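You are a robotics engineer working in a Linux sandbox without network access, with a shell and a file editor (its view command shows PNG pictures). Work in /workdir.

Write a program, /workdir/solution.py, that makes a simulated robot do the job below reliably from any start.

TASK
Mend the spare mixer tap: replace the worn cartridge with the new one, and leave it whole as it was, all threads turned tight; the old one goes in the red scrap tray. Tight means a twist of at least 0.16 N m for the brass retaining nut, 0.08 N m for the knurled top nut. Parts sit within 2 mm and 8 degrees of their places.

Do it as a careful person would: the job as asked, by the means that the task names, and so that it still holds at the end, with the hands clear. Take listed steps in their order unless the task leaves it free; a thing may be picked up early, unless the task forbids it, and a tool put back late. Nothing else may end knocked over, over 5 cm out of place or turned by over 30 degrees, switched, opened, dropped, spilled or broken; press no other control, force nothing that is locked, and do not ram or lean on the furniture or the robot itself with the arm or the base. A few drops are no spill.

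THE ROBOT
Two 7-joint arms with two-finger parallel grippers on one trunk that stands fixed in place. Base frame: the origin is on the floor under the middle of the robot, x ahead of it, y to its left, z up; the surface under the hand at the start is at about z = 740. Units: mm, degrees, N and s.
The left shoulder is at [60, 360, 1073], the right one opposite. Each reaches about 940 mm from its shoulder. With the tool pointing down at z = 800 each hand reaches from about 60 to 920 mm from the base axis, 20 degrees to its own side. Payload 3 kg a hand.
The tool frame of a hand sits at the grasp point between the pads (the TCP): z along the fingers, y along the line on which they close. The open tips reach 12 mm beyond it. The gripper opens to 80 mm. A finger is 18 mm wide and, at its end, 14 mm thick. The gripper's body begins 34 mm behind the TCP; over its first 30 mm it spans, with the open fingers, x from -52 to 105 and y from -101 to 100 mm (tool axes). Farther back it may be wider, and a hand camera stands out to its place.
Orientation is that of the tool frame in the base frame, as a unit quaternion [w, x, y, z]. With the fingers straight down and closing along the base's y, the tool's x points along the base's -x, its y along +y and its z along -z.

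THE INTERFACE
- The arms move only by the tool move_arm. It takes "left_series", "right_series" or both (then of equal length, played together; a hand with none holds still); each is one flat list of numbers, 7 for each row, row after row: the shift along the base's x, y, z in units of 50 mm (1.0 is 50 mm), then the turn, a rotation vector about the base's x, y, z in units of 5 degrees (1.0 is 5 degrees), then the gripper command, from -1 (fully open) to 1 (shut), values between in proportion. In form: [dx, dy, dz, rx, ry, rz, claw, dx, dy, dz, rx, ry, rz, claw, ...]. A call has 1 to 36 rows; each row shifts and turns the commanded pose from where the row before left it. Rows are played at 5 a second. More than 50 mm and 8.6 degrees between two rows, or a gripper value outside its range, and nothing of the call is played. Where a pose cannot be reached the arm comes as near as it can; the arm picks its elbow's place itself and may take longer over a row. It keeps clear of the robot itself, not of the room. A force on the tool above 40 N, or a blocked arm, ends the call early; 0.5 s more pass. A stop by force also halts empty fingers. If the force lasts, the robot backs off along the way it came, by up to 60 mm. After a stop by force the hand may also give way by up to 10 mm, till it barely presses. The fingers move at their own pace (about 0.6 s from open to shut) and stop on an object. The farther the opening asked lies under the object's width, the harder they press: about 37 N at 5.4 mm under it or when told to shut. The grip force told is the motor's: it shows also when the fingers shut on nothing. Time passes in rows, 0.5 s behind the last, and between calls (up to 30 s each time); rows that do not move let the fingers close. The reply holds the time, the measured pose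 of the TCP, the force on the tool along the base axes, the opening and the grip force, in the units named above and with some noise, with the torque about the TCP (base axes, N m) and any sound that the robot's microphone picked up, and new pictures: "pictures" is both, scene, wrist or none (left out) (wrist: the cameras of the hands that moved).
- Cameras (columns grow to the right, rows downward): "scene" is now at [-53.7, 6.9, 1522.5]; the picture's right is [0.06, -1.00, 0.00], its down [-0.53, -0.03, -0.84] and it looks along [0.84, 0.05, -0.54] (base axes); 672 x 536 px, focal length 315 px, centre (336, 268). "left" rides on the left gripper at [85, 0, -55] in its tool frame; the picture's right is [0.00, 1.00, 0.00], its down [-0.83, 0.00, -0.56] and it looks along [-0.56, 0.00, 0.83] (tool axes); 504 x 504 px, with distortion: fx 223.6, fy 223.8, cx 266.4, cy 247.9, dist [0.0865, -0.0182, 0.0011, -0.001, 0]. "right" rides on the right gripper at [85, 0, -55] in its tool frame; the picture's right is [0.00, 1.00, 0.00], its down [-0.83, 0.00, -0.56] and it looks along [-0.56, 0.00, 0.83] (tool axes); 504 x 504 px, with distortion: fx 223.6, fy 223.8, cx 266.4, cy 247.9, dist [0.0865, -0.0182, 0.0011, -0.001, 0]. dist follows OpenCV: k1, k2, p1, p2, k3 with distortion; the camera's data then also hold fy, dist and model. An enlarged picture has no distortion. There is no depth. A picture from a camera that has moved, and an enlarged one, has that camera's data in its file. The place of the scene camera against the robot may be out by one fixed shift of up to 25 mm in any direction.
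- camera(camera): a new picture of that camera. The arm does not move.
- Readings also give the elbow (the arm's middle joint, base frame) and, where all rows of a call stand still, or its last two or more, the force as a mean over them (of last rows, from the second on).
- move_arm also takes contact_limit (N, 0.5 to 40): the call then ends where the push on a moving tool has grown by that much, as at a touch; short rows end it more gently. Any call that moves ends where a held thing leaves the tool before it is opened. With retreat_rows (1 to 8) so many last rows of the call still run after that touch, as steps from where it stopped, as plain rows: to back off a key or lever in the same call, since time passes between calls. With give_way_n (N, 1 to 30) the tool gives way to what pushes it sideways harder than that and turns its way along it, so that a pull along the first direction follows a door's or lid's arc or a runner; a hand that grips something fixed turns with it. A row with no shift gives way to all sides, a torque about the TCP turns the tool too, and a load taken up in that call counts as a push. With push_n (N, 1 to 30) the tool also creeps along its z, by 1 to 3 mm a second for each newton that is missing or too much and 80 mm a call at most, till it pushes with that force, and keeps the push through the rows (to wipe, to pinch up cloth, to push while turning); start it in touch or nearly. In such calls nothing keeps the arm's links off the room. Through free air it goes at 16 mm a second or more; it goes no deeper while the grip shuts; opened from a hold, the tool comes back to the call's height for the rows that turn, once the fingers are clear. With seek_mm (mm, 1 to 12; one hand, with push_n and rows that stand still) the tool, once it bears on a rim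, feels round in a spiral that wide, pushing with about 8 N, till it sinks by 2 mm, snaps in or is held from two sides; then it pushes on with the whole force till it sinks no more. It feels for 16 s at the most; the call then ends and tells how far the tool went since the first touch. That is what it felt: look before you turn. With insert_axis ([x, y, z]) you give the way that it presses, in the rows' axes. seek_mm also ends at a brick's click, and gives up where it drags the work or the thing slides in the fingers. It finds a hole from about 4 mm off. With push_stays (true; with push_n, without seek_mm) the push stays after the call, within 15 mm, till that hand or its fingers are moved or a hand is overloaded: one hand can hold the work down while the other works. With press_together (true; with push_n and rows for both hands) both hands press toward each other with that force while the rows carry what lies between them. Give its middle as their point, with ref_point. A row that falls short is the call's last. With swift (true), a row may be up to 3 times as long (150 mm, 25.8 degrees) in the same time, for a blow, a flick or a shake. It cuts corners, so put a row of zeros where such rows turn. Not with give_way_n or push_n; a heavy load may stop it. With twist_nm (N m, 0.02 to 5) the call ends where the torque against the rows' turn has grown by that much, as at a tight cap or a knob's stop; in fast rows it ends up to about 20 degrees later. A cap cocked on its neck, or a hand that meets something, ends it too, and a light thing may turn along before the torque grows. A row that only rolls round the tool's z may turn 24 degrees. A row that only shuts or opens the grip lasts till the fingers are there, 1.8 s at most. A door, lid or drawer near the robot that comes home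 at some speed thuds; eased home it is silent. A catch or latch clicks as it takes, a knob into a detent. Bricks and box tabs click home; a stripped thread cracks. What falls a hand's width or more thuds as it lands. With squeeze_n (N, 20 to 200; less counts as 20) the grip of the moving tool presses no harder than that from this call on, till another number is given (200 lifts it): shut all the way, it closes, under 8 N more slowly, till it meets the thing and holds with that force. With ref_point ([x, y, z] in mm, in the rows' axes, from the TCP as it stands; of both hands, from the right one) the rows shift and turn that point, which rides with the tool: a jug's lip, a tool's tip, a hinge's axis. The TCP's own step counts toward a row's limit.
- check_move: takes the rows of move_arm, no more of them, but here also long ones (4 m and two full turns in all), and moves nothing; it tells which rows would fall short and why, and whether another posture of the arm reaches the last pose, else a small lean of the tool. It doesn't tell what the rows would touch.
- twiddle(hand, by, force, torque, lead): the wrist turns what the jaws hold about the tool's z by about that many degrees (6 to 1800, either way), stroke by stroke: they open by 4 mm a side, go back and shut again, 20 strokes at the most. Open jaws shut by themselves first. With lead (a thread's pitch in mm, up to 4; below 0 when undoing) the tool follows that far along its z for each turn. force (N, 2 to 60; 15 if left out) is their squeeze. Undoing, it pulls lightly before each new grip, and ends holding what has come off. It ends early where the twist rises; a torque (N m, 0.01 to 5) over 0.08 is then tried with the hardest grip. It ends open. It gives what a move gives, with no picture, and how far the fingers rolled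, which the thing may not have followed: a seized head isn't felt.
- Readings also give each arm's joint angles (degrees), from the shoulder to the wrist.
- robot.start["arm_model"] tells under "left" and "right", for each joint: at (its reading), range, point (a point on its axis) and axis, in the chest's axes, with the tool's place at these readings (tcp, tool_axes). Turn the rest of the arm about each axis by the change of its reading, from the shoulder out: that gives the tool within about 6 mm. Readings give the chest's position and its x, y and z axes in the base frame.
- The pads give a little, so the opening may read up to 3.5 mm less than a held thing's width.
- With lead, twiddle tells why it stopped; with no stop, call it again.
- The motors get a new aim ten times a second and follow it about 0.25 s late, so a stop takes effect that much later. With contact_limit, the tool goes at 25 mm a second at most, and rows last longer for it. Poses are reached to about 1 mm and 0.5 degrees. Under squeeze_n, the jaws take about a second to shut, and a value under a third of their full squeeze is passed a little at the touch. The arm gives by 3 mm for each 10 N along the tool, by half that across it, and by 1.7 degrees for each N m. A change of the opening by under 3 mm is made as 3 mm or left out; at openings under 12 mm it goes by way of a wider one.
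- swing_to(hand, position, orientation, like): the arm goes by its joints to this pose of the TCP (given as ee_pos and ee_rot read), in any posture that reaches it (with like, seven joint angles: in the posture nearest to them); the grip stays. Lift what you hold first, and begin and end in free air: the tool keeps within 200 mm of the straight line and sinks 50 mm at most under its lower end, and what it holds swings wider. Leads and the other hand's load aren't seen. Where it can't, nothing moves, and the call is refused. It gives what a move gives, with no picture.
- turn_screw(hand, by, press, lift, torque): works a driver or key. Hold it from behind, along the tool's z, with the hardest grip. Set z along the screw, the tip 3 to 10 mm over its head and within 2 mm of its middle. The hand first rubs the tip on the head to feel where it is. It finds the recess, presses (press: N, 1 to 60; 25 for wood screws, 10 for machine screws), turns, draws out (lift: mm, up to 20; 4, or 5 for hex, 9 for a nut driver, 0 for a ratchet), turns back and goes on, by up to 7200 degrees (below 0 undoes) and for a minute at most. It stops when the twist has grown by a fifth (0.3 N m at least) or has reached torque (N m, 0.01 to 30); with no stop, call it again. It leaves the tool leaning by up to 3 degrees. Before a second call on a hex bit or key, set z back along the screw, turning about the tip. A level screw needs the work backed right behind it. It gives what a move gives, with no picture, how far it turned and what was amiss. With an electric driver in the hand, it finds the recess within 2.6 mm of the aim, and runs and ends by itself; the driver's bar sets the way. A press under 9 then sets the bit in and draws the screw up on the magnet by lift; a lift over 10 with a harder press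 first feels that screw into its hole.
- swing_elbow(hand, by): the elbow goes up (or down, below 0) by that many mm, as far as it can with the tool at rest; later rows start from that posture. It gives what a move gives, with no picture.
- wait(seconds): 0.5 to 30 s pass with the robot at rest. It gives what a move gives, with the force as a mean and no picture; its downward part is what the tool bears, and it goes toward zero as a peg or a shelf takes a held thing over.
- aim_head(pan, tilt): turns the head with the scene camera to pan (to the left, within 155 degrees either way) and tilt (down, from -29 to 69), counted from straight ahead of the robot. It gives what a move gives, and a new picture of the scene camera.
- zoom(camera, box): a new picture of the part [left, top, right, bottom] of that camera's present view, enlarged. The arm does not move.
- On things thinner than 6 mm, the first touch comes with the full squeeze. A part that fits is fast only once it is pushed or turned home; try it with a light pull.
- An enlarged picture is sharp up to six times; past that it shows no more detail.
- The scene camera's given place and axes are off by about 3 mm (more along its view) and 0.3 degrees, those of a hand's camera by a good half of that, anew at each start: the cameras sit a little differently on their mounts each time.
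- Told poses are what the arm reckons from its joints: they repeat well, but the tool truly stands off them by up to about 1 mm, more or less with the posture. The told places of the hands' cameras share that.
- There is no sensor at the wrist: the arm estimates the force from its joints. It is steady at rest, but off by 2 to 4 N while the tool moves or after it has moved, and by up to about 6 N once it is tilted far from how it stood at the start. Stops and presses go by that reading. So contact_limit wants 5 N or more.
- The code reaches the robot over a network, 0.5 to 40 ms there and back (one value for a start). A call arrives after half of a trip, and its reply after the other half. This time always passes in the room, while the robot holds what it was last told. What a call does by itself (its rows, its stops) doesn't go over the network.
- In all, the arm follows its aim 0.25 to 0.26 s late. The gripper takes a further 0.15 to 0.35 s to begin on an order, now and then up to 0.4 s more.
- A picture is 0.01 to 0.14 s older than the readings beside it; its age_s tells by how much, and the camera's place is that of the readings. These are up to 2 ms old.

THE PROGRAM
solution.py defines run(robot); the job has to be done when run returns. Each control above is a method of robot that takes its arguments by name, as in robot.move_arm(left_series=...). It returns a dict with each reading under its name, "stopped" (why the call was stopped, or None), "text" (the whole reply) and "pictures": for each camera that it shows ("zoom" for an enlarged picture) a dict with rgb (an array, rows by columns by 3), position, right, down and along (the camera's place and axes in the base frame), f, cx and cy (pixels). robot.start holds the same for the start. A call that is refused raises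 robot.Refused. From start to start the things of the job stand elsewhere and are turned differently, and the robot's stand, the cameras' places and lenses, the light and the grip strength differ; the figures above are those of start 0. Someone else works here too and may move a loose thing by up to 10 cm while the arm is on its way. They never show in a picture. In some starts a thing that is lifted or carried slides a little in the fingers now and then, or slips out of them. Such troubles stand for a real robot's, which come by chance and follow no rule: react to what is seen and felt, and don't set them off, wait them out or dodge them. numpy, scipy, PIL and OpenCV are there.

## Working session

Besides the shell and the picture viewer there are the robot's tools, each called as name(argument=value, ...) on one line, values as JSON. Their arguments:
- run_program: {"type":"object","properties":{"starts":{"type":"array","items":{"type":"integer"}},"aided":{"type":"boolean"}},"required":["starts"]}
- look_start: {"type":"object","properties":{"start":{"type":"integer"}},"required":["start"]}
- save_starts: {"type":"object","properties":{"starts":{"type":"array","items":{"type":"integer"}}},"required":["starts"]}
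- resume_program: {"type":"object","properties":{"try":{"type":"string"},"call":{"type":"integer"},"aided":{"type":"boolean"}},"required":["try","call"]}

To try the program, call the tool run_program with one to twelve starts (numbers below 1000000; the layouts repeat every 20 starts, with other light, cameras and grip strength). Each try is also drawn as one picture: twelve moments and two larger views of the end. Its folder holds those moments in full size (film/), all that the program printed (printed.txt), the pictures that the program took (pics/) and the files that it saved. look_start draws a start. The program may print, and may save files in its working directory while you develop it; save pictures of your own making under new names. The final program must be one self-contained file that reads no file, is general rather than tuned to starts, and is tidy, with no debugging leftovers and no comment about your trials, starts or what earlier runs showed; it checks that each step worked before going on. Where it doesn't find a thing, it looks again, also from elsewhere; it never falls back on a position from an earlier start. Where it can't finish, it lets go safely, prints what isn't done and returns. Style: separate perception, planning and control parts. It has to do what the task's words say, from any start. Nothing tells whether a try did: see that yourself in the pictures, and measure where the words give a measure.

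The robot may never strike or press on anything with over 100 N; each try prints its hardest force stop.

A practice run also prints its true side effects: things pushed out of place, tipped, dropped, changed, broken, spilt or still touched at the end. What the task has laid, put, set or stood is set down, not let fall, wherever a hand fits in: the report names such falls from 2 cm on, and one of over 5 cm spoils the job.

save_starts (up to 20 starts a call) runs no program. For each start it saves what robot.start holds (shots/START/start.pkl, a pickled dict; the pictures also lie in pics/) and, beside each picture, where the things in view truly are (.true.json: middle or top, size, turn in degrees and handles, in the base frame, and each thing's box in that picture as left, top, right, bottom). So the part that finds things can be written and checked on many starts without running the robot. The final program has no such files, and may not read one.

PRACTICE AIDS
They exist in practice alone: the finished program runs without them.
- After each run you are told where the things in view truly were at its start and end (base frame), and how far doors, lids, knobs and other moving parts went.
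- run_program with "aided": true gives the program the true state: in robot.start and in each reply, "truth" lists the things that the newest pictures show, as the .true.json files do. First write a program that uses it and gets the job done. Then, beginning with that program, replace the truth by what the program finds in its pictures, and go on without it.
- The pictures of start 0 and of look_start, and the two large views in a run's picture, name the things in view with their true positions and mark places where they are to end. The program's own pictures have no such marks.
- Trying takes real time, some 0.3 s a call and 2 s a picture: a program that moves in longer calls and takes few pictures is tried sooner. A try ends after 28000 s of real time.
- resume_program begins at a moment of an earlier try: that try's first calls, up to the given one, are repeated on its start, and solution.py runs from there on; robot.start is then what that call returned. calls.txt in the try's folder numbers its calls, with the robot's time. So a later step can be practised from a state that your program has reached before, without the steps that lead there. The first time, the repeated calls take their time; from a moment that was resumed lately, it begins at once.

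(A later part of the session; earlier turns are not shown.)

```bash
cd /workdir && ls && wc -l src/* dev/* && cat build.sh lg.sh && cat dev/x.py && cat dev/wrap.py
```

```text
__pycache__
build.sh
dev
last.sh
lg.sh
mont.py
pics
runs
shots
solution.py
src
start0
tmp
    93 src/10_head.py
   131 src/20_shape.py
   121 src/30_parts.py
    98 src/40_view.py
    81 src/50_fit.py
   210 src/55_eye.py
   248 src/60_plan.py
   179 src/70_arm.py
   283 src/80_job.py
     9 dev/a1.py
    16 dev/core.py
    15 dev/data.py
    78 dev/lib0.py
    22 dev/m1.py
    31 dev/m2.py
    29 dev/m3.py
     6 dev/m4.py
    20 dev/m5.py
    42 dev/m6.py
    13 dev/m7.py
    21 dev/m8.py
    82 dev/mock.py
    11 dev/n1.py
     3 dev/n2.py
     9 dev/n3.py
    32 dev/pads.py
    10 dev/sets.py
     8 dev/setup1.py
    10 dev/t1.py
    20 dev/tape.py
    42 dev/tune.py
    76 dev/wrap.py
    24 dev/x.py
  2073 total
#!/bin/bash
# build.sh [final | dev [extra.py] ]
cd /workdir
if [ "$1" = final ]; then cat src/*.py > solution.py; else cat src/*.py dev/wrap.py $2 > solution.py; fi
python3 -m py_compile solution.py && python3 -c "import solution" && wc -l solution.py
#!/bin/bash
# lg.sh run from to : compact log between call numbers
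awk -v a=${2:-0} -v b=${3:-9999} '/^  [0-9]+ /{n=$1} /^Traceback/{exit} n>=a&&n<=b' /workdir/runs/$1/log.txt | grep -v ' wait ' | sed -E "s/stopped in row ([0-9]+) \([a-z]+ hand\): the force on the tool changed.{0,60}/STOPF \1/; s/stopped in row ([0-9]+) \([a-z]+ hand\): the torque grew.{0,70}/STOPT \1/; s/contact_limit/cl/; s/[{}']//g; s/ +/ /g; s/ move / /; s/\([0-9]+ guesses 0\.[0-9]s\)//; s/\[ /[/g" | cut -c1-${W:-230}
def _setup(robot):
    T0=pickle.load(open('/workdir/shots/1/start.pkl','rb')); now=robot.start; robot.start=T0; robot.tape[0]=T0; job=Job(robot); l,r=job.arms; b=job.bench
    for a in job.arms: a.reply=now; a.aim=a.pose
    l.opening=l.width; r.opening=r.width
    b.tap=upright([734.2,178.2,734.7],6.7); b.tray=upright([751,-114,734.5],-80.7); b.holder=upright([702.6,431.9,739.7],2.8); b.fitted.clear()
    b.loose.update({NEW:b.holder,WORN:upright([751,-114,738.5],7),TOP_NUT:upright([547.6,66.4,734.5],6.6),LEVER:upright([537.1,139.7,734.7],6.6),DOME:upright([523.9,259,734.6],6.7),BRASS_NUT:upright([555,-8.8,735],7.2)})
    job.levels={86.5:821.2,123:857.7,128.5:862.7,147:881.3,161:895.2}
    return job
def _run(robot):
    job=_setup(robot); l,r=job.arms; b=job.bench
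    for a in job.arms:
        a.go(rest_pose(a),opening=80); print(job.eyes[a].calibrate())
    meeting=Pose([440,0,b.table+290],turn(X,90)@turn(Y,180))
    for part,(x,y),pitch in ((BRASS_NUT,(560,-30),-135),(TOP_NUT,(560,60),-135),(LEVER,(470,100),-140),(DOME,(540,230),-135),(NEW,(560,330),-30)):
        job.pick_up(part,[l],0)
        job.travel(l,fingers_down(meeting.p,90,-90)); job.check_load(l)
        r.go(meeting@Pose(-150*Z),meeting@Pose(-(part.grip+40)*Z),opening=66)
        q=l.pose@l.load_pose; job.eyes[r].look(q(5*Z),40); L('UNDER',part.name,robot.n,list(q.p),list(rotvec(q.R)))
        r.go(meeting@Pose(-150*Z),rest_pose(r))
        l.go(fingers_down([x,y,b.table+(250 if pitch<-90 else 200)],90,pitch)); l.load=None; l.play([80.]); b.lost[part]=l.pose.p
        l.go(fingers_down([x,y+50,b.table+290],90,-70),fingers_down([x,y+50,b.table+290],0,0))
    for x,y in((560,0),(480,100),(540,200),(560,330),(450,-50),(420,220)):
        job.travel(l,fingers_down([x,y,b.table+214])); job.eyes[l].look(np.array([x,y,b.table]),125)
        L('TILE',robot.n,[(t['name'],t['centre'],t['tilt']) for t in View.truth if 'centre' in t])

# ---- development wrapper
import pickle, time, traceback, os
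np.set_printoptions(precision=2, suppress=True, linewidth=200)
_LOG=None; _REPLAY=None; _HOOK=None
def L(*a):
    print(*a,file=_LOG); _LOG.flush()
def PS(p): return 'None' if p is None else f'{p.p} yaw {p.yaw:.1f} tilt {min(p.tilt,180-p.tilt):.1f}'
class _Robot:
    def __init__(s,r):
        s.r=r; s.Refused=r.Refused; s.n=0; s.tape=[]; s.old=[]; s.start=r.start
        if _REPLAY:
            d,n=_REPLAY; T=pickle.load(open(f'/workdir/runs/{d}/tape.pkl','rb')); s.start=T[0]; s.old=T[1:n+1]
        s.tape.append(s.start)
    def __getattr__(s,name):
        def f(**k):
            if s.old:
                nm,kk,r=s.old.pop(0); assert nm==name,(s.n,nm,name)
                if name=='zoom':
                    z=dict(r['pictures']['zoom']); z['rgb']=cv2.imdecode(z['rgb'],1); r=dict(r,pictures={'zoom':z})
            else: r=getattr(s.r,name)(**k)
            s.n+=1
            if name=='zoom':
                z=dict(r['pictures']['zoom']); z['rgb']=cv2.imencode('.png',np.asarray(z['rgb'],np.uint8))[1]; s.tape.append((name,k,dict(r,pictures={'zoom':z})))
                View.count=s.n; View.truth=r.get('truth')
                return r
            s.tape.append((name,k,r))
            if name in('check_move','camera'): L(s.n,name,r['text'][:200]); return r
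            sides=[x for x in('left','right') if x+'_series' in k or k.get('hand')==x] or s.sides; s.sides=sides
            for h in sides:
                q=Pose(r[h+'_ee_pos'],Rotation.from_quat(np.roll(r[h+'_ee_rot'],-1)).as_matrix())
                extra=[l[:110] for l in r['text'].split('\n') if not l.startswith(('left_','right_','clock','chest','head pan','left joints','right joints','stops so'))]
                L(f'  {s.n} {name[:4]} {h[0]} n{len(k.get(h+"_series",[]))//7}',{a:b for a,b in k.items() if 'series' not in a and a!='seconds'} or '','t',r['clock'],PS(q),'q7',r[h+'_joint angles'][-1],'F',r[h+'_ft_force'],'Tz',r[h+'_torque'][2],'w',r[h+'_width'],'g',r[h+'_grip_force'],extra or '')
            return r
        return f
_vi=View.__init__
def _init(s,*a):
    _vi(s,*a); s.n=View.count
View.__init__=_init
_k=[0]
def _draw(view,shape,pose,text):
    im=view.rgb.copy(); p,t=view.outline(shape,pose)
    if len(p):
        P=pose(p); uv=view.project(P); d,w=view.nearest_edges(uv,view.normals(P,t@pose.R.T),2)
        for (u,v),ww in zip(uv,w): cv2.circle(im,(int(round(u)),int(round(v))),1,(0,255,0) if ww>.3 else (255,0,0),-1)
    cv2.putText(im,text,(4,498),0,.5,(0,255,255),1); _k[0]+=1
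    cv2.imwrite(f'o{view.n:03d}_{_k[0]:03d}.jpg',im[...,::-1])
_search=search
def search(views,shape,guesses,*a,**k):
    import sys
    t=time.process_time(); f=_search(views,shape,guesses,*a,**k); who=sys._getframe(1).f_code.co_name+'<'+sys._getframe(2).f_code.co_name
    L(f'    #{views[0].n} {who} score {f.score:.2f}',PS(f.pose),f'({len(guesses)} guesses {time.process_time()-t:.1f}s)')
    _draw(views[0],shape,f.pose,f'{who} {f.score:.2f}'); return f
def _trace(cls,name):
    fn=getattr(cls,name)
    def g(s,*a,**k):
        tag=name+' '+' '.join(getattr(x,'name',getattr(x,'side',getattr(x,'__name__',''))) for x in a)
        if name not in('check_load','find_tap','inspect','measure','fetch','park'): L('>',tag)
        if _HOOK: _HOOK(s,name,a)
        try: r=fn(s,*a,**k)
        except Trouble as e: 
            if not hasattr(e,'told'): e.told=1; L('!',tag,e)
            raise
        if name=='check_load': L('   = held',a[0].load.name,a[0].load_pose.p,rotvec(turn(Y,180)@a[0].load_pose.R))
        if name=='inspect' and a[0] in s.bench.fitted: L('   = seat',a[0].name,PS(s.bench.fitted[a[0]]),'rise',r and round(r.p[2]-s.levels.get(a[0].seat,r.p[2]),2))
        return r
    g.__name__=name; setattr(cls,name,g)
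for _n,_f in list(vars(Job).items()):
    if callable(_f) and _n not in('__init__','travel','run','other','attempt'): _trace(Job,_n)
_run=run
def run(robot):
    global _LOG
    _LOG=open('log.txt','w'); r=_Robot(robot)
    try: _run(r)
    except Exception: e=traceback.format_exc(); L(e); print(e[-300:])
    finally: pickle.dump(r.tape,open('tape.pkl','wb'))
```

```bash
cd /workdir && cat src/10_head.py src/20_shape.py src/30_parts.py src/40_view.py
```

```text
"""Replace the cartridge of the spare mixer tap.

Perception fits three-dimensional edge models of the parts to the hand cameras' pictures.
Planning picks arms, grips, resting places and paths. Control moves the arms and feels for
contact. The job at the end of the file strings these together and checks every step.
Lengths are in mm, angles in degrees, forces in N and torques in N m.
"""
import itertools
from dataclasses import dataclass, field

import cv2
import numpy as np
from scipy.spatial.transform import Rotation

X, Y, Z = np.eye(3)


class Trouble(Exception):
    """A step did not work out."""


class Lost(Trouble):
    """A part is gone from the place where it should be."""

    def __init__(self, part, place, how):
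        super().__init__(f"the {part.name} {how}")
        self.part, self.place = part, place


# ======================================================================== geometry

def turn(axis, degrees):
    return Rotation.from_rotvec(np.asarray(axis, float) * degrees, degrees=True).as_matrix()


def rotvec(matrix):
    return Rotation.from_matrix(matrix).as_rotvec(degrees=True)


def norm(vector):
    return float(np.linalg.norm(vector))


def unit(vectors):
    vectors = np.asarray(vectors, float)
    return vectors / np.maximum(np.linalg.norm(vectors, axis=-1, keepdims=True), 1e-9)


def wrap(angle, period=360.0):
    return (angle + period / 2) % period - period / 2


def angle_between(a, b):
    return float(np.degrees(np.arccos(np.clip(unit(a) @ unit(b), -1, 1))))


class Pose:
    """A place p and an orientation R. Poses compose with @ and map points when called."""

    def __init__(self, p=(0, 0, 0), R=np.eye(3)):
        self.p, self.R = np.array(p, float), np.array(R, float)

    def __call__(self, points):
        return np.asarray(points, float) @ self.R.T + self.p

    def __matmul__(self, other):
        return Pose(self(other.p), self.R @ other.R)

    def inverse(self):
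        return Pose(-self.p @ self.R, self.R.T)

    def shifted(self, by):
        return Pose(self.p + by, self.R)

    def at_height(self, z):
        return Pose([self.p[0], self.p[1], z], self.R)

    @property
    def yaw(self):
        return float(np.degrees(np.arctan2(-self.R[0, 1], self.R[1, 1])))

    @property
    def tilt(self):
        return angle_between(self.R[:, 2], Z)


def upright(p, yaw=0.0):
    return Pose(p, turn(Z, yaw))


def fingers_down(p, yaw=0.0, pitch=0.0):
    """A tool pose; a positive pitch swings the fingers away from the camera's side."""
    return Pose(p, turn(Z, yaw) @ turn(Y, 180 - pitch))


# ======================================================================== perception: shapes

SKIN = 0.12          # solids are thinned by this much, so that they do not hide their own edges


def clip_rays(points, rays, normals, offsets):
    """The stretch of each ray, between 0 and 1, that lies behind all of the planes."""
    rate = rays @ normals.T + 1e-12
    crossing = (np.subtract(offsets, SKIN) - points @ normals.T) / rate
    return np.where(rate < 0, crossing, 0).max(1, initial=0), np.where(rate > 0, crossing, 1).min(1, initial=1)


class Shape:
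    """The edges of a thing in its own frame, and the solids that can hide them."""

    def __init__(self, spacing=1.5):
        self.spacing = spacing
        self.points, self.tangents = np.zeros((0, 3)), np.zeros((0, 3))
        self.horizons, self.solids = [], []

    def _add(self, points, tangents):
        self.points = np.vstack([self.points, points])
        self.tangents = np.vstack([self.tangents, tangents])
        return self

    def _segment(self, a, b):
        a, b = np.array(a, float), np.array(b, float)
        count = max(1, round(norm(b - a) / self.spacing))
        return a + (b - a) * (np.arange(count)[:, None] + 0.5) / count, np.tile(unit(b - a), (count, 1))

    def line(self, *corners):
        for a, b in zip(corners, corners[1:]):
            self._add(*self._segment(a, b))
        return self

    def loop(self, *corners):
        return self.line(*corners, corners[0])

    def rings(self, *radii_and_heights):
        for radius, z in radii_and_heights:
            a = np.linspace(0, 2 * np.pi, max(16, round(2 * np.pi * radius / self.spacing)), endpoint=False)
            self._add(np.c_[radius * np.cos(a), radius * np.sin(a), 0 * a + z], np.c_[-np.sin(a), np.cos(a), 0 * a])
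        return self

    def lathe(self, *profile, bore=0.0):
        """A solid of revolution, from (radius, height) pairs in rising order."""
        radii, heights = np.array(profile, float).T

        def cuts(points, rays):
            enter, leave = clip_rays(points, rays, np.array([-Z, Z]), [-heights[0], heights[-1]])
            level = np.maximum((rays[:, :2] ** 2).sum(1), 1e-9)
            nearest = -(points[:, :2] * rays[:, :2]).sum(1) / level
            half = np.sqrt(np.maximum(0, nearest ** 2 + ((radii.max() - SKIN) ** 2 - (points[:, :2] ** 2).sum(1)) / level))
            enter, leave = np.maximum(enter, nearest - half), np.minimum(leave, nearest + half)
            on_the_way = points + rays * np.linspace(enter, leave, 7)[..., None]
            r = np.hypot(on_the_way[..., 0], on_the_way[..., 1])
            inside = (r < np.interp(on_the_way[..., 2], heights, radii) - 0.9 * SKIN) & (r >= (bore and bore + SKIN))
            return (enter < leave) & inside.any(0)
        self.solids.append(cuts)
        return self

    def cylinder(self, radius, low, high, bore=0.0):
        def horizon(eye):
            spread = np.arccos(min(1.0, radius / max(norm(eye[:2]), 1e-6)))
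            for a in np.arctan2(eye[1], eye[0]) + np.array([spread, -spread]) if spread else ():
                yield self._segment(*[(radius * np.cos(a), radius * np.sin(a), z) for z in (low, high)])
        self.horizons.append(horizon)
        return self.lathe((radius, low), (radius, high), bore=bore)

    def shoulder(self, radius, top, rounding, bore=0.0):
        """The rounded upper end of a cylinder."""
        centres = Shape(self.spacing).rings((radius - rounding, top - rounding))
        outward = unit(centres.points * [1, 1, 0])

        def horizon(eye):
            out, up = ((eye - centres.points) * outward).sum(1), eye[2] - centres.points[:, 2]
            for sign in (1, -1):
                slope = np.arctan2(up, out) + sign * np.arccos(np.minimum(1, rounding / np.hypot(out, up)))
                points = centres.points + rounding * (outward * np.cos(slope)[:, None] + np.outer(np.sin(slope), Z))
                on_it = (slope > 0) & (slope < np.pi / 2)
                yield points[on_it], centres.tangents[on_it]
        self.horizons.append(horizon)
        return self.lathe(*[(radius - rounding * (1 - np.cos(a)), top - rounding * (1 - np.sin(a)))
                            for a in np.linspace(0, np.pi / 2, 7)], bore=bore)

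    def prism(self, corners, low, high, bore=0.0, edges=True):
        """A convex upright prism; the corners run anticlockwise."""
        corners = np.array(corners, float)
        outward = np.cross(np.c_[unit(np.roll(corners, -1, 0) - corners), np.zeros(len(corners))], Z)
        normals, offsets = np.vstack([outward, -Z, Z]), np.r_[(outward[:, :2] * corners).sum(1), -low, high]

        def cuts(points, rays):
            enter, leave = clip_rays(points, rays, normals, offsets)
            ends = points + rays * np.array([enter, leave])[..., None]
            return (enter < leave) & (np.hypot(ends[..., 0], ends[..., 1]) >= (bore and bore + SKIN)).any(0)
        self.solids.append(cuts)
        if edges:
            for z in (low, high):
                self.loop(*[(x, y, z) for x, y in corners])
            for x, y in corners:
                self.line((x, y, low), (x, y, high))
        return self

    def box(self, xs, ys, zs, edges=True):
        return self.prism([(xs[0], ys[0]), (xs[1], ys[0]), (xs[1], ys[1]), (xs[0], ys[1])], *zs, edges=edges)

    def join(self, other, pose=Pose(), edges=True):
        back = pose.inverse()
        self.solids += [lambda points, rays, cuts=cuts: cuts(back(points), rays @ pose.R) for cuts in other.solids]
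        if edges:
            self._add(pose(other.points), other.tangents @ pose.R.T)
            self.horizons += [lambda eye, horizon=horizon: [(pose(p), t @ pose.R.T) for p, t in horizon(back(eye))]
                              for horizon in other.horizons]
        return self

    def hides(self, points, eye):
        """Which of the points have one of the solids between them and the eye."""
        hidden = np.zeros(len(points), bool)
        for cuts in self.solids:
            hidden[~hidden] = cuts(points[~hidden], eye - points[~hidden])
        return hidden

    def seen_from(self, eye, most):
        """Points and tangents of the visible edges and outlines, out of about `most` evenly spread ones."""
        pieces = [(self.points, self.tangents)] + [piece for horizon in self.horizons for piece in horizon(eye)]
        points, tangents = (np.vstack(column) for column in zip(*pieces))
        chosen = np.arange(0, len(points), max(1, len(points) // most))
        chosen = chosen[~self.hides(points[chosen], eye)]
        return points[chosen], tangents[chosen]


def pads_shape(opening):
    """The sharp edges of the grooved finger pads, in the tool's frame."""
    shape, half, back, thickness = Shape(0.5), 8.83, -5.1, 9.43
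    for side in (1, -1):
        def at(x, inset, z):
            return x, side * (opening / 2 + inset), z
        shape.line(*[at(x, inset, back) for x, inset in
                     ((half, 8.4), (half, 0), (2.15, 0), (0, 1.5), (-2.15, 0), (-half, 0), (-half, 8.4))])
        shape.line(at(-half, 0, back), at(-half, 0, 1.7)).line(at(half, thickness, back), at(half, thickness, 7.4))
        shape.line(at(6.83, 0.5, 11.43), at(6.83, 8.4, 11.65))
    return shape


def finger_boxes(opening):
    return [((-9.3, 9.3), sorted(side * (opening / 2 + y) for y in ys), zs) for side in (1, -1)
            for ys, zs in (((0, 14.5), (-5.5, FINGER_TIPS)), ((9, 27), (-17, -5)), ((14, 42), (-34, -17)))]


def gripper_shape(opening):
    shape = Shape()
    for box in (((-52, 10), (-101, 101), (-90, -33)), *finger_boxes(opening)):
        shape.box(*box, edges=False)
    return shape


def cartridge_shape():
    shape = Shape(1.0).cylinder(17.5, 3.5, 36).cylinder(13, 36, 50.2).cylinder(2.45, 68.6, 80.5)
    shape.rings((9, 0), (17.5, 3.5), (17.5, 36), (13, 36), (13, 50.2), (1.5, 82)).box((-4.4, 4.4), (-4.4, 4.4), (51, 68.6))
    for side, x in itertools.product((1, -1), (0.7, -0.7)):
        shape.line((x, side * 13, 36), (x, side * 17.5, 36), (x, side * 17.5, 6))
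    return shape


def brass_nut_shape():
    corners = [turn(Z, a)[:2, 0] * 19 / np.cos(np.pi / 6) for a in range(0, 360, 60)]
    return Shape(1.0).prism(corners, 6, 17, bore=13.45).lathe((20, 0), (20, 6), bore=13.45).rings((13.45, 17), (13.45, 0))


def dome_shape():
    shape = Shape(1.0).cylinder(24.5, 0, 10.75, bore=22.5).shoulder(24.5, 15.5, 4.75, bore=16)
    return shape.lathe((19.7, 15.4), (12.6, 18), bore=12.45).rings((12.45, 18), (24.5, 0))


def lever_shape():
    handle = Shape().box((-84, -19), (-9.5, 9.5), (-6, 0), edges=False)
    for z in (0, -6):
        handle.line((-20, -9.5, z), (-84, -9.5, z), (-84, 9.5, z), (-20, 9.5, z))
    hub = Shape(1.0).cylinder(21, 0.5, 12.4).lathe((21, 12.4), (19.5, 14))
    return hub.rings((21, 0.5), (21, 12.4), (19.5, 14), (3, 14)).join(handle, Pose(10 * Z, turn(Y, 7.2)))


def top_nut_shape():
    shape = Shape(0.8).cylinder(11.75, 0, 12.2).lathe((11.75, 12.2), (9.57, 14))
    return shape.rings((11.75, 0), (11.75, 12.2), (9.57, 14))


def tap_neck_shape():
    shape = Shape(1.0).cylinder(24, 100, 128, bore=20.9).lathe((24, 24), (24, 119), bore=17.8)
    return shape.rings((24, 128), (20.9, 128))


def tap_stand_shape():
    spout = Shape(2.0).cylinder(12, 26, 108).rings((12, 108))
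    shape = Shape(2.0).box(*np.outer(PLATE, (-1, 1)), (0, PLATE_TOP)).cylinder(24, PLATE_TOP, 100)
    return shape.join(spout, Pose(56.4 * Z, turn(Y, 15.8 - 90)))


def tray_shape():
    def outline(rounding, z):
        return np.array([[x * 70.4, y * 54, z] + rounding * turn(Z, 90 * quarter + a)[:, 0]
                         for quarter, (x, y) in enumerate(((1, 1), (-1, 1), (-1, -1), (1, -1))) for a in (0, 45, 90)])
    foot = outline(8.2, 0)
    return Shape(3.0).loop(*outline(9.6, 24.1)).loop(*foot).prism(foot[:, :2], 0, 24, edges=False)


@dataclass(eq=False)
class Part:
    """A part of the tap. Its frame lies at its foot, on its axis; when fitted it is turned like the tap's."""
    name: str
    shape: Shape
    height: float
    seat: float             # its foot over the tap's foot, when fitted
    waist: float            # the middle of the band that the fingers hold, over its foot
    grip: float             # the TCP over its foot, in the working grip
    width: float            # the jaws' reading on it
    period: float = 0.0     # the turn after which it looks the same; 0 if it is round
    flats: float = 5.0      # the turn between two ways of gripping it
    push: float = 8.0       # the force that it is put on with
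    stroke: float = 5.0     # how far before its seat, or its thread, it may begin to resist
    pitch: float = 0.0
    turns: int = 0

    @property
    def middle(self):
        return self.height / 2 * Z

    @property
    def radius(self):
        return max(self.width, self.height) / 2


FULL_OPENING, FINGER_TIPS = 80.0, 12.0
PLATE, PLATE_TOP, TAP_RIM, LEAFLET = (84, 79), 23.5, 128.0, 125.0
TRAY_FLOOR, TRAY_RIM, HOLDER_FLOOR = 4.0, 25.0, 5.0
WORN, NEW = (Part(f"{age} cartridge", cartridge_shape(), height=82, seat=86.5, waist=44, grip=55.5, width=24.8,
                  period=180, push=30, stroke=22) for age in ("worn", "new"))
BRASS_NUT = Part("brass nut", brass_nut_shape(), height=17, seat=123, waist=11, grip=19.5, width=37.5,
                 period=60, flats=30, pitch=1.5, turns=3)
DOME = Part("dome cover", dome_shape(), height=18, seat=128.5, waist=5.5, grip=13.5, width=48.0, push=30, stroke=8)
LEVER = Part("lever", lever_shape(), height=14, seat=147, waist=6.5, grip=13.8, width=41.5, period=360, flats=180, push=14)
TOP_NUT = Part("top nut", top_nut_shape(), height=14, seat=161, waist=6.5, grip=14.0, width=22.6, pitch=0.8, turns=4)
TRAY_SHAPE = tray_shape()


def tap_shape(fitted, with_stand):
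    shape = tap_neck_shape().join(tap_stand_shape(), edges=with_stand)
    for part in fitted:
        shape.join(part.shape, fitted[part])
    return shape


# ======================================================================== perception: pictures

def sample(image, uv):
    """Bilinear values of an image at an array of (column, row) places; zero outside it."""
    flat = uv.reshape(-1, 2).astype(np.float32)
    count = len(flat)
    grid = np.vstack([flat, np.zeros((-count % 1024, 2), np.float32)]).reshape(-1, 1024, 2)
    values = cv2.remap(image, grid, None, cv2.INTER_LINEAR)
    return values.reshape(-1, *image.shape[2:])[:count].reshape(uv.shape[:-1] + image.shape[2:])


class View:
    """An enlarged picture with its camera's pose and what of the robot stands before it."""

    def __init__(self, picture, camera, blocker):
        self.f, self.centre = picture["f"], np.array([picture["cx"], picture["cy"]]) - 0.5
        self.rgb, self.camera, self.blocker = np.asarray(picture["rgb"], np.uint8), camera, blocker
        self.middle = np.array(self.rgb.shape[1::-1]) / 2
        self._tensor, self._fields = None, {}

    def project(self, points):
        local = (points - self.camera.p) @ self.camera.R
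        return self.f * local[..., :2] / np.maximum(local[..., 2:], 1e-3) + self.centre

    def on_level(self, uv, z):
        """Where the sight line through a pixel meets the level z."""
        ray = self.camera.R @ np.r_[(np.asarray(uv) - self.centre) / self.f, 1]
        return self.camera.p + ray * (z - self.camera.p[2]) / ray[2]

    def shows(self, points):
        uv = self.project(points)
        return ((uv > 3) & (uv < 2 * self.middle - 4)).all(-1)

    def pixels_per_mm(self, point):
        return self.f / max((point - self.camera.p) @ self.camera.R[:, 2], 20.0)

    def normals(self, points, tangents):
        along = unit(self.project(points + 0.2 * tangents) - self.project(points))
        return np.c_[-along[:, 1], along[:, 0]]

    @property
    def tensor(self):
        """Colour contrast per pixel: its strength, and the cosine and sine of twice its direction."""
        if self._tensor is None:
            image = cv2.GaussianBlur(np.log(self.rgb.astype(np.float32) + 40), (0, 0), 1.1)
            gx, gy = (cv2.Scharr(image, cv2.CV_32F, *order) / 32 for order in ((1, 0), (0, 1)))
            cos, sin = (gx * gx - gy * gy).mean(2), (2 * gx * gy).mean(2)
            power = np.hypot(cos, sin) + 1e-12
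            self._tensor = np.dstack([np.sqrt(power), cos / power, sin / power]).astype(np.float32)
            self._tensor[..., 0] /= max(0.012, 5 * float(np.percentile(self._tensor[..., 0], 40)))
        return self._tensor

    def blank(self, points):
        """Disregard the edges that lie within the outline of these points."""
        outline = cv2.convexHull(np.clip(self.project(points), -1e4, 1e4).astype(np.int32))
        cv2.fillConvexPoly(self.tensor, outline, (0, 0, 0))
        cv2.polylines(self.tensor, [outline], True, (0, 0, 0), 5)

    def field(self, blur):
        """Thinned edges, smeared over `blur` pixels, as vectors of twice their direction."""
        if blur not in self._fields:
            strength = np.ascontiguousarray(self.tensor[..., 0])
            angle = np.arctan2(self.tensor[..., 2], self.tensor[..., 1]) / 2
            step = np.dstack([np.cos(angle), np.sin(angle)])
            uv = np.dstack(np.meshgrid(np.arange(strength.shape[1]), np.arange(strength.shape[0])))
            ridge = (strength >= sample(strength, uv + step)) & (strength > sample(strength, uv - step))
            edges = self.tensor[..., 1:] * (ridge * edge_weight(strength))[..., None]
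            smear = cv2.GaussianBlur(edges, (0, 0), blur) * blur * 2.5
            self._fields[blur] = (smear / np.maximum(1, np.linalg.norm(smear, axis=2))[..., None]).astype(np.float32)
        return self._fields[blur]

    def outline(self, shape, pose, most=4000):
        """The edges of a shape at this pose that the picture should show."""
        points, tangents = shape.seen_from(pose.inverse()(self.camera.p), most)
        shown = self.shows(pose(points)) & ~self.blocker.hides(pose(points), self.camera.p)
        return points[shown], tangents[shown]

    def nearest_edges(self, uv, normals, window):
        """Distance along each normal to the nearest like-directed edge, and how clear that is."""
        offsets = np.arange(-window - 1, window + 1.01, 1.0)
        found = sample(self.tensor, uv[:, None] + normals[:, None] * offsets[:, None])
        before, here, after = found[:, :-2, 0], found[:, 1:-1, 0], found[:, 2:, 0]
        aligned = (found[:, 1:-1, 1:] * doubled(normals)[:, None]).sum(-1) > 0.75
        weight = ((here >= before) & (here > after) & aligned) * edge_weight(here)
        place = offsets[1:-1] + np.clip(0.5 * (after - before) / np.maximum(2 * here - before - after, 1e-6), -1, 1)
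        best = (weight * np.exp(-(place / window) ** 2)).argmax(1)
        rows = np.arange(len(uv))
        return place[rows, best], weight[rows, best]


def edge_weight(strength):
    return np.clip((strength - 0.35) / 0.65, 0, 1)


def doubled(normals):
    return np.c_[normals[:, 0] ** 2 - normals[:, 1] ** 2, 2 * normals[:, 0] * normals[:, 1]]
```

```bash
cd /workdir && cat src/50_fit.py src/55_eye.py
```

```text
# ======================================================================== perception: fitting

SHIFT_X, SHIFT_Y, SHIFT_Z, TURN_X, TURN_Y, TURN_Z = np.eye(6)
SHIFTS = [SHIFT_X, SHIFT_Y, SHIFT_Z]


@dataclass
class Fit:
    """A pose, and the share of the expected edges that the pictures show there."""
    pose: Pose
    score: float


def moved(pose, twist):
    return Pose(pose.p + twist[:3], turn(twist[3:], 1) @ pose.R)


def edge_offsets(view, pose, outline, window):
    """For each edge point: its offset from the picture's edge, that edge's clarity, and how the pose moves it."""
    points = pose(outline[0])
    uv, normals = view.project(points), view.normals(points, outline[1] @ pose.R.T)
    offsets, weights = view.nearest_edges(uv, normals, window)
    slope = np.stack([((view.project(points + 0.1 * axis) - uv) * normals).sum(1) / 0.1 for axis in (X, Y, Z)], 1)
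    return offsets, weights, np.c_[slope, np.radians(np.cross(points - pose.p, slope))]


def refine(views, shape, pose, freedoms, slack=1.5):
    """Pull the shape's edges onto those of the pictures, starting up to `slack` mm off."""
    freedoms = np.array(freedoms, float).reshape(-1, 6)
    for stage, share in enumerate((1.0, 1.0, 0.7, 0.5, 0.35, 0.25, 0.0, 0.0)):
        if stage % 4 == 0:
            outlines = [(view, view.outline(shape, pose)) for view in views]
            outlines = [(view, outline) for view, outline in outlines if len(outline[0]) > 12]
        if not outlines:
            return Fit(pose, 0.0)
        normal, right, agreement = 0.5 * np.eye(len(freedoms)), np.zeros(len(freedoms)), []
        for view, outline in outlines:
            scale = view.pixels_per_mm(pose(outline[0].mean(0)))
            window = round(max(3, max(share * slack, 0.4) * scale))
            offsets, weights, slope = edge_offsets(view, pose, outline, window)
            agreement.append(weights * (np.abs(offsets) < max(1.2, 0.3 * scale)))
            weights = weights / (1 + (2.5 * offsets / window) ** 2)
            slope = slope @ freedoms.T
            normal += slope.T @ (slope * weights[:, None])
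            right += slope.T @ (offsets * weights)
        pose = moved(pose, np.linalg.solve(normal, right) @ freedoms)
    return Fit(pose, float(np.concatenate(agreement).mean()))


def steps(span, step):
    count = int(np.ceil(span / step))
    return np.linspace(-span, span, 2 * count + 1)


def rough_scores(view, shape, pose, shifts, step):
    """How well the outline, shifted by each of `shifts`, lies on the picture's smeared edges."""
    points, tangents = view.outline(shape, pose, most=max(160, len(shape.points) // 6))
    if len(points) < 12:
        return np.zeros(len(shifts))
    points, tangents = pose(points), tangents @ pose.R.T
    edges = view.field(max(1.0, round(0.6 * step * view.pixels_per_mm(points.mean(0)))))
    local = view.camera.inverse()(points).astype(np.float32) + (shifts @ view.camera.R).astype(np.float32)[:, None]
    found = sample(edges, local[..., :2] * (np.float32(view.f) / local[..., 2:]) + view.centre.astype(np.float32))
    return found.reshape(len(shifts), -1) @ doubled(view.normals(points, tangents)).ravel() / len(points)


def search(views, shape, guesses, spans, freedoms, step=1.5, keep=3):
    """The best fit within `spans` (three vectors, or fewer) of any of the guessed poses."""
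    grids = [np.outer(steps(norm(span), step), unit(span)) for span in spans]
    shifts = np.array([sum(shift) for shift in itertools.product(*grids)])
    found = []
    for guess in guesses:
        scores = sum(rough_scores(view, shape, guess, shifts, step) for view in views)
        for _ in range(keep):
            best = scores.argmax()
            found.append(Fit(guess.shifted(shifts[best]), scores[best]))
            scores[np.linalg.norm(shifts - shifts[best], axis=1) < 1.8 * step] = -1
    found.sort(key=lambda fit: -fit.score)
    return max((refine(views, shape, fit.pose, freedoms, step) for fit in found[:keep]), key=lambda fit: fit.score)


# ======================================================================== perception: recognition

class Eye:
    """A hand camera. It sits a little off its told place, which the finger pads reveal."""

    def __init__(self, robot, arm):
        self.robot, self.arm, self.lens = robot, arm, robot.start["pictures"][arm.side]
        told = Pose(self.lens["position"], np.array([self.lens[axis] for axis in ("right", "down", "along")]).T)
        self.mount = arm.pose.inverse() @ told

    def calibrate(self):
        self.arm.settle()
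        tool, opening = self.arm.pose, self.arm.width
        views = [self.look(tool(side * (opening / 2 + 4) * Y), 22, Shape()) for side in (1, -1)]
        fit = search(views, pads_shape(opening), [tool], [7 * X, 7 * Y, 7 * Z], SHIFTS, step=0.8)
        if fit.score > 0.6:
            self.mount = fit.pose.inverse() @ views[0].camera
        return fit.score > 0.6

    def pixel(self, point):
        x, y, depth = (self.arm.pose @ self.mount).inverse()(point)
        ray = np.array([x, y]) / max(depth, 20.0)
        square, (k1, k2) = min(ray @ ray, 2.0), self.lens.get("dist", (0, 0))[:2]
        return self.lens["f"] * ray * (1 + k1 * square + k2 * square ** 2) + (self.lens["cx"], self.lens["cy"]), depth

    def look(self, point, radius, blocker=None):
        """A picture of what lies within `radius` of a point, taken with the arm at rest."""
        self.arm.settle()
        size = np.array(self.lens["rgb"].shape[1::-1])
        centre, depth = self.pixel(point)
        half = int(np.clip(radius * self.lens["f"] / max(depth, 20.0), size.min() / 12, size.min() / 2 - 8))
        centre = np.clip(np.round(centre), half, size - half)
        box = [int(edge) for edge in (*(centre - half), *(centre + half))]
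        picture = self.robot.zoom(camera=self.arm.side, box=box)["pictures"]["zoom"]
        return View(picture, self.arm.pose @ self.mount, blocker or self.hand_shape(self.arm.load))

    def hand_shape(self, load=None):
        shape = Shape().join(gripper_shape(self.arm.width), self.arm.pose)
        return shape.join(load.shape, self.arm.pose @ self.arm.load_pose) if load else shape

    def held_pose(self):
        """The pose of the held part in the tool's frame, or None if the picture does not show it."""
        self.arm.settle()
        part, tool = self.arm.load, self.arm.pose
        expected, (across, closing, along) = tool @ self.arm.load_pose, tool.R.T
        views = [self.look(expected(part.middle), part.radius + 12, self.hand_shape())]
        freedoms = SHIFTS + [np.r_[0, 0, 0, axis] for axis in (closing, expected.R[:, 2])[:2 if part.period else 1]]
        fit = search(views, part.shape, [expected], [2 * across, 2 * along], freedoms, step=1.0)
        if fit.score < SURE:
            swung = [Pose(tool(6 * Z), turn(closing, a)) @ expected.shifted(-tool(6 * Z)) for a in steps(40, 5)]
            fit = best(fit, search(views, part.shape, swung, [9 * across, 12 * along], freedoms, keep=5))
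        return tool.inverse() @ fit.pose if fit.score > LIKELY else None


SURE, LIKELY, FAINT = 0.62, 0.45, 0.33


def best(*fits):
    return max(fits, key=lambda fit: fit.score)


def sweep(view, shape, poses, radius, step, freedoms=(SHIFT_X, SHIFT_Y, TURN_Z), keep=5):
    """The best fit within `radius` of any of the poses on their level; the area is searched in tiles."""
    tile = radius / np.ceil(radius / (25 * step))
    places = np.arange(tile - radius, radius, 2 * tile)
    guesses = [pose.shifted([x, y, 0]) for pose in poses for x in places for y in places]
    return search([view], shape, guesses, [tile * X, tile * Y], freedoms, step, keep)


def spun(pose, span, step):
    return [Pose(pose.p, turn(Z, a) @ pose.R) for a in steps(span, step)]


def is_red(r, g, b):
    return (r > 2.2 * g + 5) & (r > 1.7 * b + 5)


def is_blue(r, g, b):
    return (b > 1.8 * r + 5) & (b > 1.45 * g + 5)


def patches(view, colour, z, smallest, largest):
    """The middles of the coloured patches whose area in square mm would be in range on the level z."""
    mask = colour(*cv2.blur(view.rgb, (3, 3)).astype(float).transpose(2, 0, 1)).astype(np.uint8)
    _, _, stats, centres = cv2.connectedComponentsWithStats(cv2.morphologyEx(mask, cv2.MORPH_CLOSE, np.ones((5, 5))))
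    places = [(view.on_level(centre, z), area) for centre, area in zip(centres[1:], stats[1:, cv2.CC_STAT_AREA])]
    return [p for p, area in places if smallest < area / view.pixels_per_mm(p) ** 2 < largest]


def clutter(view, spot, reference):
    """Zero where the picture shows a disc of bare table like that at `reference`, up to 1 elsewhere."""
    disc = np.array([(x, y, 0) for x in steps(48, 2) for y in steps(48, 2) if np.hypot(x, y) <= 48])
    image = np.log(cv2.blur(view.rgb, (5, 5)).astype(np.float32) + 20)
    change = sample(image, view.project(spot + disc)) - np.median(sample(image, view.project(reference + disc)), 0)
    odd = (np.ptp(change, axis=1) > 0.22) | (np.abs(change.mean(1)) > 0.7)
    return float(np.where(view.shows(spot + disc), odd, 0.3).mean())


def turned_to_marks(view, pose):
    """A cartridge's pose, spun so that its two dark marks lie where the picture shows them."""
    mark = np.array([(0, 17.5, z) for z in range(14, 36)] + [(0, r, 36) for r in np.linspace(13.7, 16.8, 8)])
    points = np.array([mark @ turn(Z, a).T for a in range(360)]).reshape(-1, 3)
    hidden = NEW.shape.hides(points, pose.inverse()(view.camera.p)) | view.blocker.hides(pose(points), view.camera.p)
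    light = np.log(sample(view.rgb, view.project(pose(points))).sum(1) + 30.0)
    light = np.where(hidden, np.nan, light).reshape(360, -1)
    darkness = np.nansum(np.clip(np.minimum(np.roll(light, 5, 0), np.roll(light, -5, 0)) - light - 0.1, 0, 1), axis=1)
    darkness = sum(np.roll(darkness, shift) for shift in (-1, 0, 1, 179, 180, 181))
    return pose @ upright(0 * Z, wrap(darkness.argmax(), 180))


def fit_part(view, part, guess, span=2.5, rise=0.0):
    """A part that stands about as guessed, though it may be turned, lean a little, or sit up to `rise` higher."""
    spans, freedoms = [span * X, span * Y, span / 2 * Z], SHIFTS + [TURN_Z]
    fit = search([view], part.shape, [guess], spans, freedoms)
    if fit.score < SURE:
        guesses = spun(guess.shifted(rise / 2 * Z), 30 if part.period or guess.tilt > 20 else 0, 3)
        fit = best(fit, search([view], part.shape, guesses, spans[:2] + [(span + rise) / 2 * Z], freedoms))
    if part is NEW:
        fit = refine([view], part.shape, turned_to_marks(view, fit.pose), freedoms)
    leaning = refine([view], part.shape, fit.pose, np.eye(6), slack=2.5)
    return leaning if leaning.score > fit.score + 0.03 else fit


def spot_tap(views, fitted, table):
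    shape = tap_shape(fitted, True)
    fit = best(*(sweep(view, shape, spun(Pose(view.on_level(view.middle, table)), 30, 6), 350, 7, SHIFTS + [TURN_Z])
                 for view in views))
    return fit.pose if fit.score > FAINT else None


def spot_tray(eye, overview, table):
    for place in patches(overview, is_red, table + TRAY_RIM / 2, 9000, 40000):
        fit = sweep(eye.look(place, 150), TRAY_SHAPE, spun(Pose(place).at_height(table), 90, 4), 40, 4)
        if fit.score > LIKELY:
            return fit.pose
    return None


def spot_spare(eye, overview, table):
    for place in patches(overview, is_blue, table + 30, 200, 3500):
        view = eye.look(place, 90)
        fit = sweep(view, NEW.shape, spun(Pose(place).at_height(table + HOLDER_FLOOR), 45, 15), 30, 2)
        if fit.score > LIKELY:
            return turned_to_marks(view, fit.pose)
    return None


def measure_stand(eye, fitted, guess):
    """The pose of the whole tap, which may have been pushed aside; None if it is not seen."""
    view, shape = eye.look(guess(50 * Z), 115), tap_shape(fitted, True)
    fit = search([view], shape, [guess], [4 * X, 4 * Y, 4 * Z], SHIFTS + [TURN_Z], step=2)
    if fit.score < SURE:
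        fit = best(fit, search([view], shape, spun(guess, 4, 2), [15 * X, 15 * Y, 15 * Z], SHIFTS + [TURN_Z], step=3))
    if fit.score < LIKELY:
        fit = best(fit, sweep(eye.look(guess.p, 300), shape, spun(guess, 40, 4), 130, 5))
    return fit.pose if fit.score > FAINT else None


def measure_neck(view, fitted, stand):
    fit = search([view], tap_shape(fitted, False), [stand], [2 * X, 2 * Y, 2 * Z], SHIFTS, step=1)
    return fit.pose if fit.score > LIKELY and norm(fit.pose.p - stand.p) < 2 else stand


def measure_fitted(view, part, fitted, tap):
    """The pose of the topmost part on the tap, home or not; None if it is not there."""
    view.blocker.join(tap_shape({other: pose for other, pose in fitted.items() if other is not part}, False), tap)
    guess = tap @ fitted.get(part, Pose(part.seat * Z))
    sagging = [Pose(guess.p, tap.R @ turn(Y, -sag)) for sag in (2, 5)] if part is LEVER else []
    fit = best(*(fit_part(view, part, pose, rise=part.stroke + 8) for pose in (guess, *sagging)))
    return fit.pose if fit.score > (LIKELY if part in fitted else SURE) else None


def resting_poses(part, place, tilts):
    """Ways in which a part may lie with its middle over a place and its lowest point on that level."""
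    for tilt in tilts:
        flat = tilt in (0, 180)
        for heading in np.arange(0, (part.period or 1) if flat else 360, 6 if part is LEVER else 15):
            for spin in (0, 90, 180, 270)[:1 if flat else {LEVER: 4, BRASS_NUT: 2}.get(part, 1)]:
                pose = Pose(0 * Z, turn(Z, heading) @ turn(Y, tilt) @ turn(Z, spin))
                yield pose.shifted(place - np.r_[pose(part.middle)[:2], pose(part.shape.points)[:, 2].min()])


def spot_stray(eye, part, patch, tap, fitted, loose):
    """The pose of a part that lies anyhow on a patch of the table, or None. Known things are left out."""
    def look(point, radius):
        view = eye.look(point, radius)
        view.blank(tap(tap_shape({other: pose for other, pose in fitted.items() if other is not LEVER}, False).points))
        view.blank(tap([(x, y, 0) for x in (LEAFLET, LEAFLET + 200) for y in (-200, 200)]))
        for other, pose in loose.items():
            view.blank(pose(other.shape.points))
        return view

    usual = (0, 180) if part is LEVER else (0, 90) if part.height > part.width else (0, 90, 180)
    view = look(patch, 125)
    fit = sweep(view, part.shape, list(resting_poses(part, patch + PLATE_TOP / 2 * Z, usual)), 100, 2.5, np.eye(6), keep=12)
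    if fit.score < FAINT:
        return None
    middle = fit.pose(part.middle)
    view = look(middle, np.linalg.norm(part.shape.points - part.middle, axis=1).max() + 20)
    view.blocker.join(tap_shape(fitted, False), tap)
    places = [view.on_level(view.project(middle), patch[2] + level + 12) - 12 * Z for level in (0, PLATE_TOP / 2, PLATE_TOP)]
    fit = refine([view], part.shape, fit.pose, np.eye(6))
    for tilts in (usual, (22, 45, 68, 112, 135, 158)):
        guesses = [pose for place in places for pose in resting_poses(part, place, tilts)]
        fit = best(fit, search([view], part.shape, guesses, [14 * X, 14 * Y], np.eye(6), step=2, keep=12))
        if fit.score > SURE:
            break
    return fit.pose if fit.score > LIKELY else None
```

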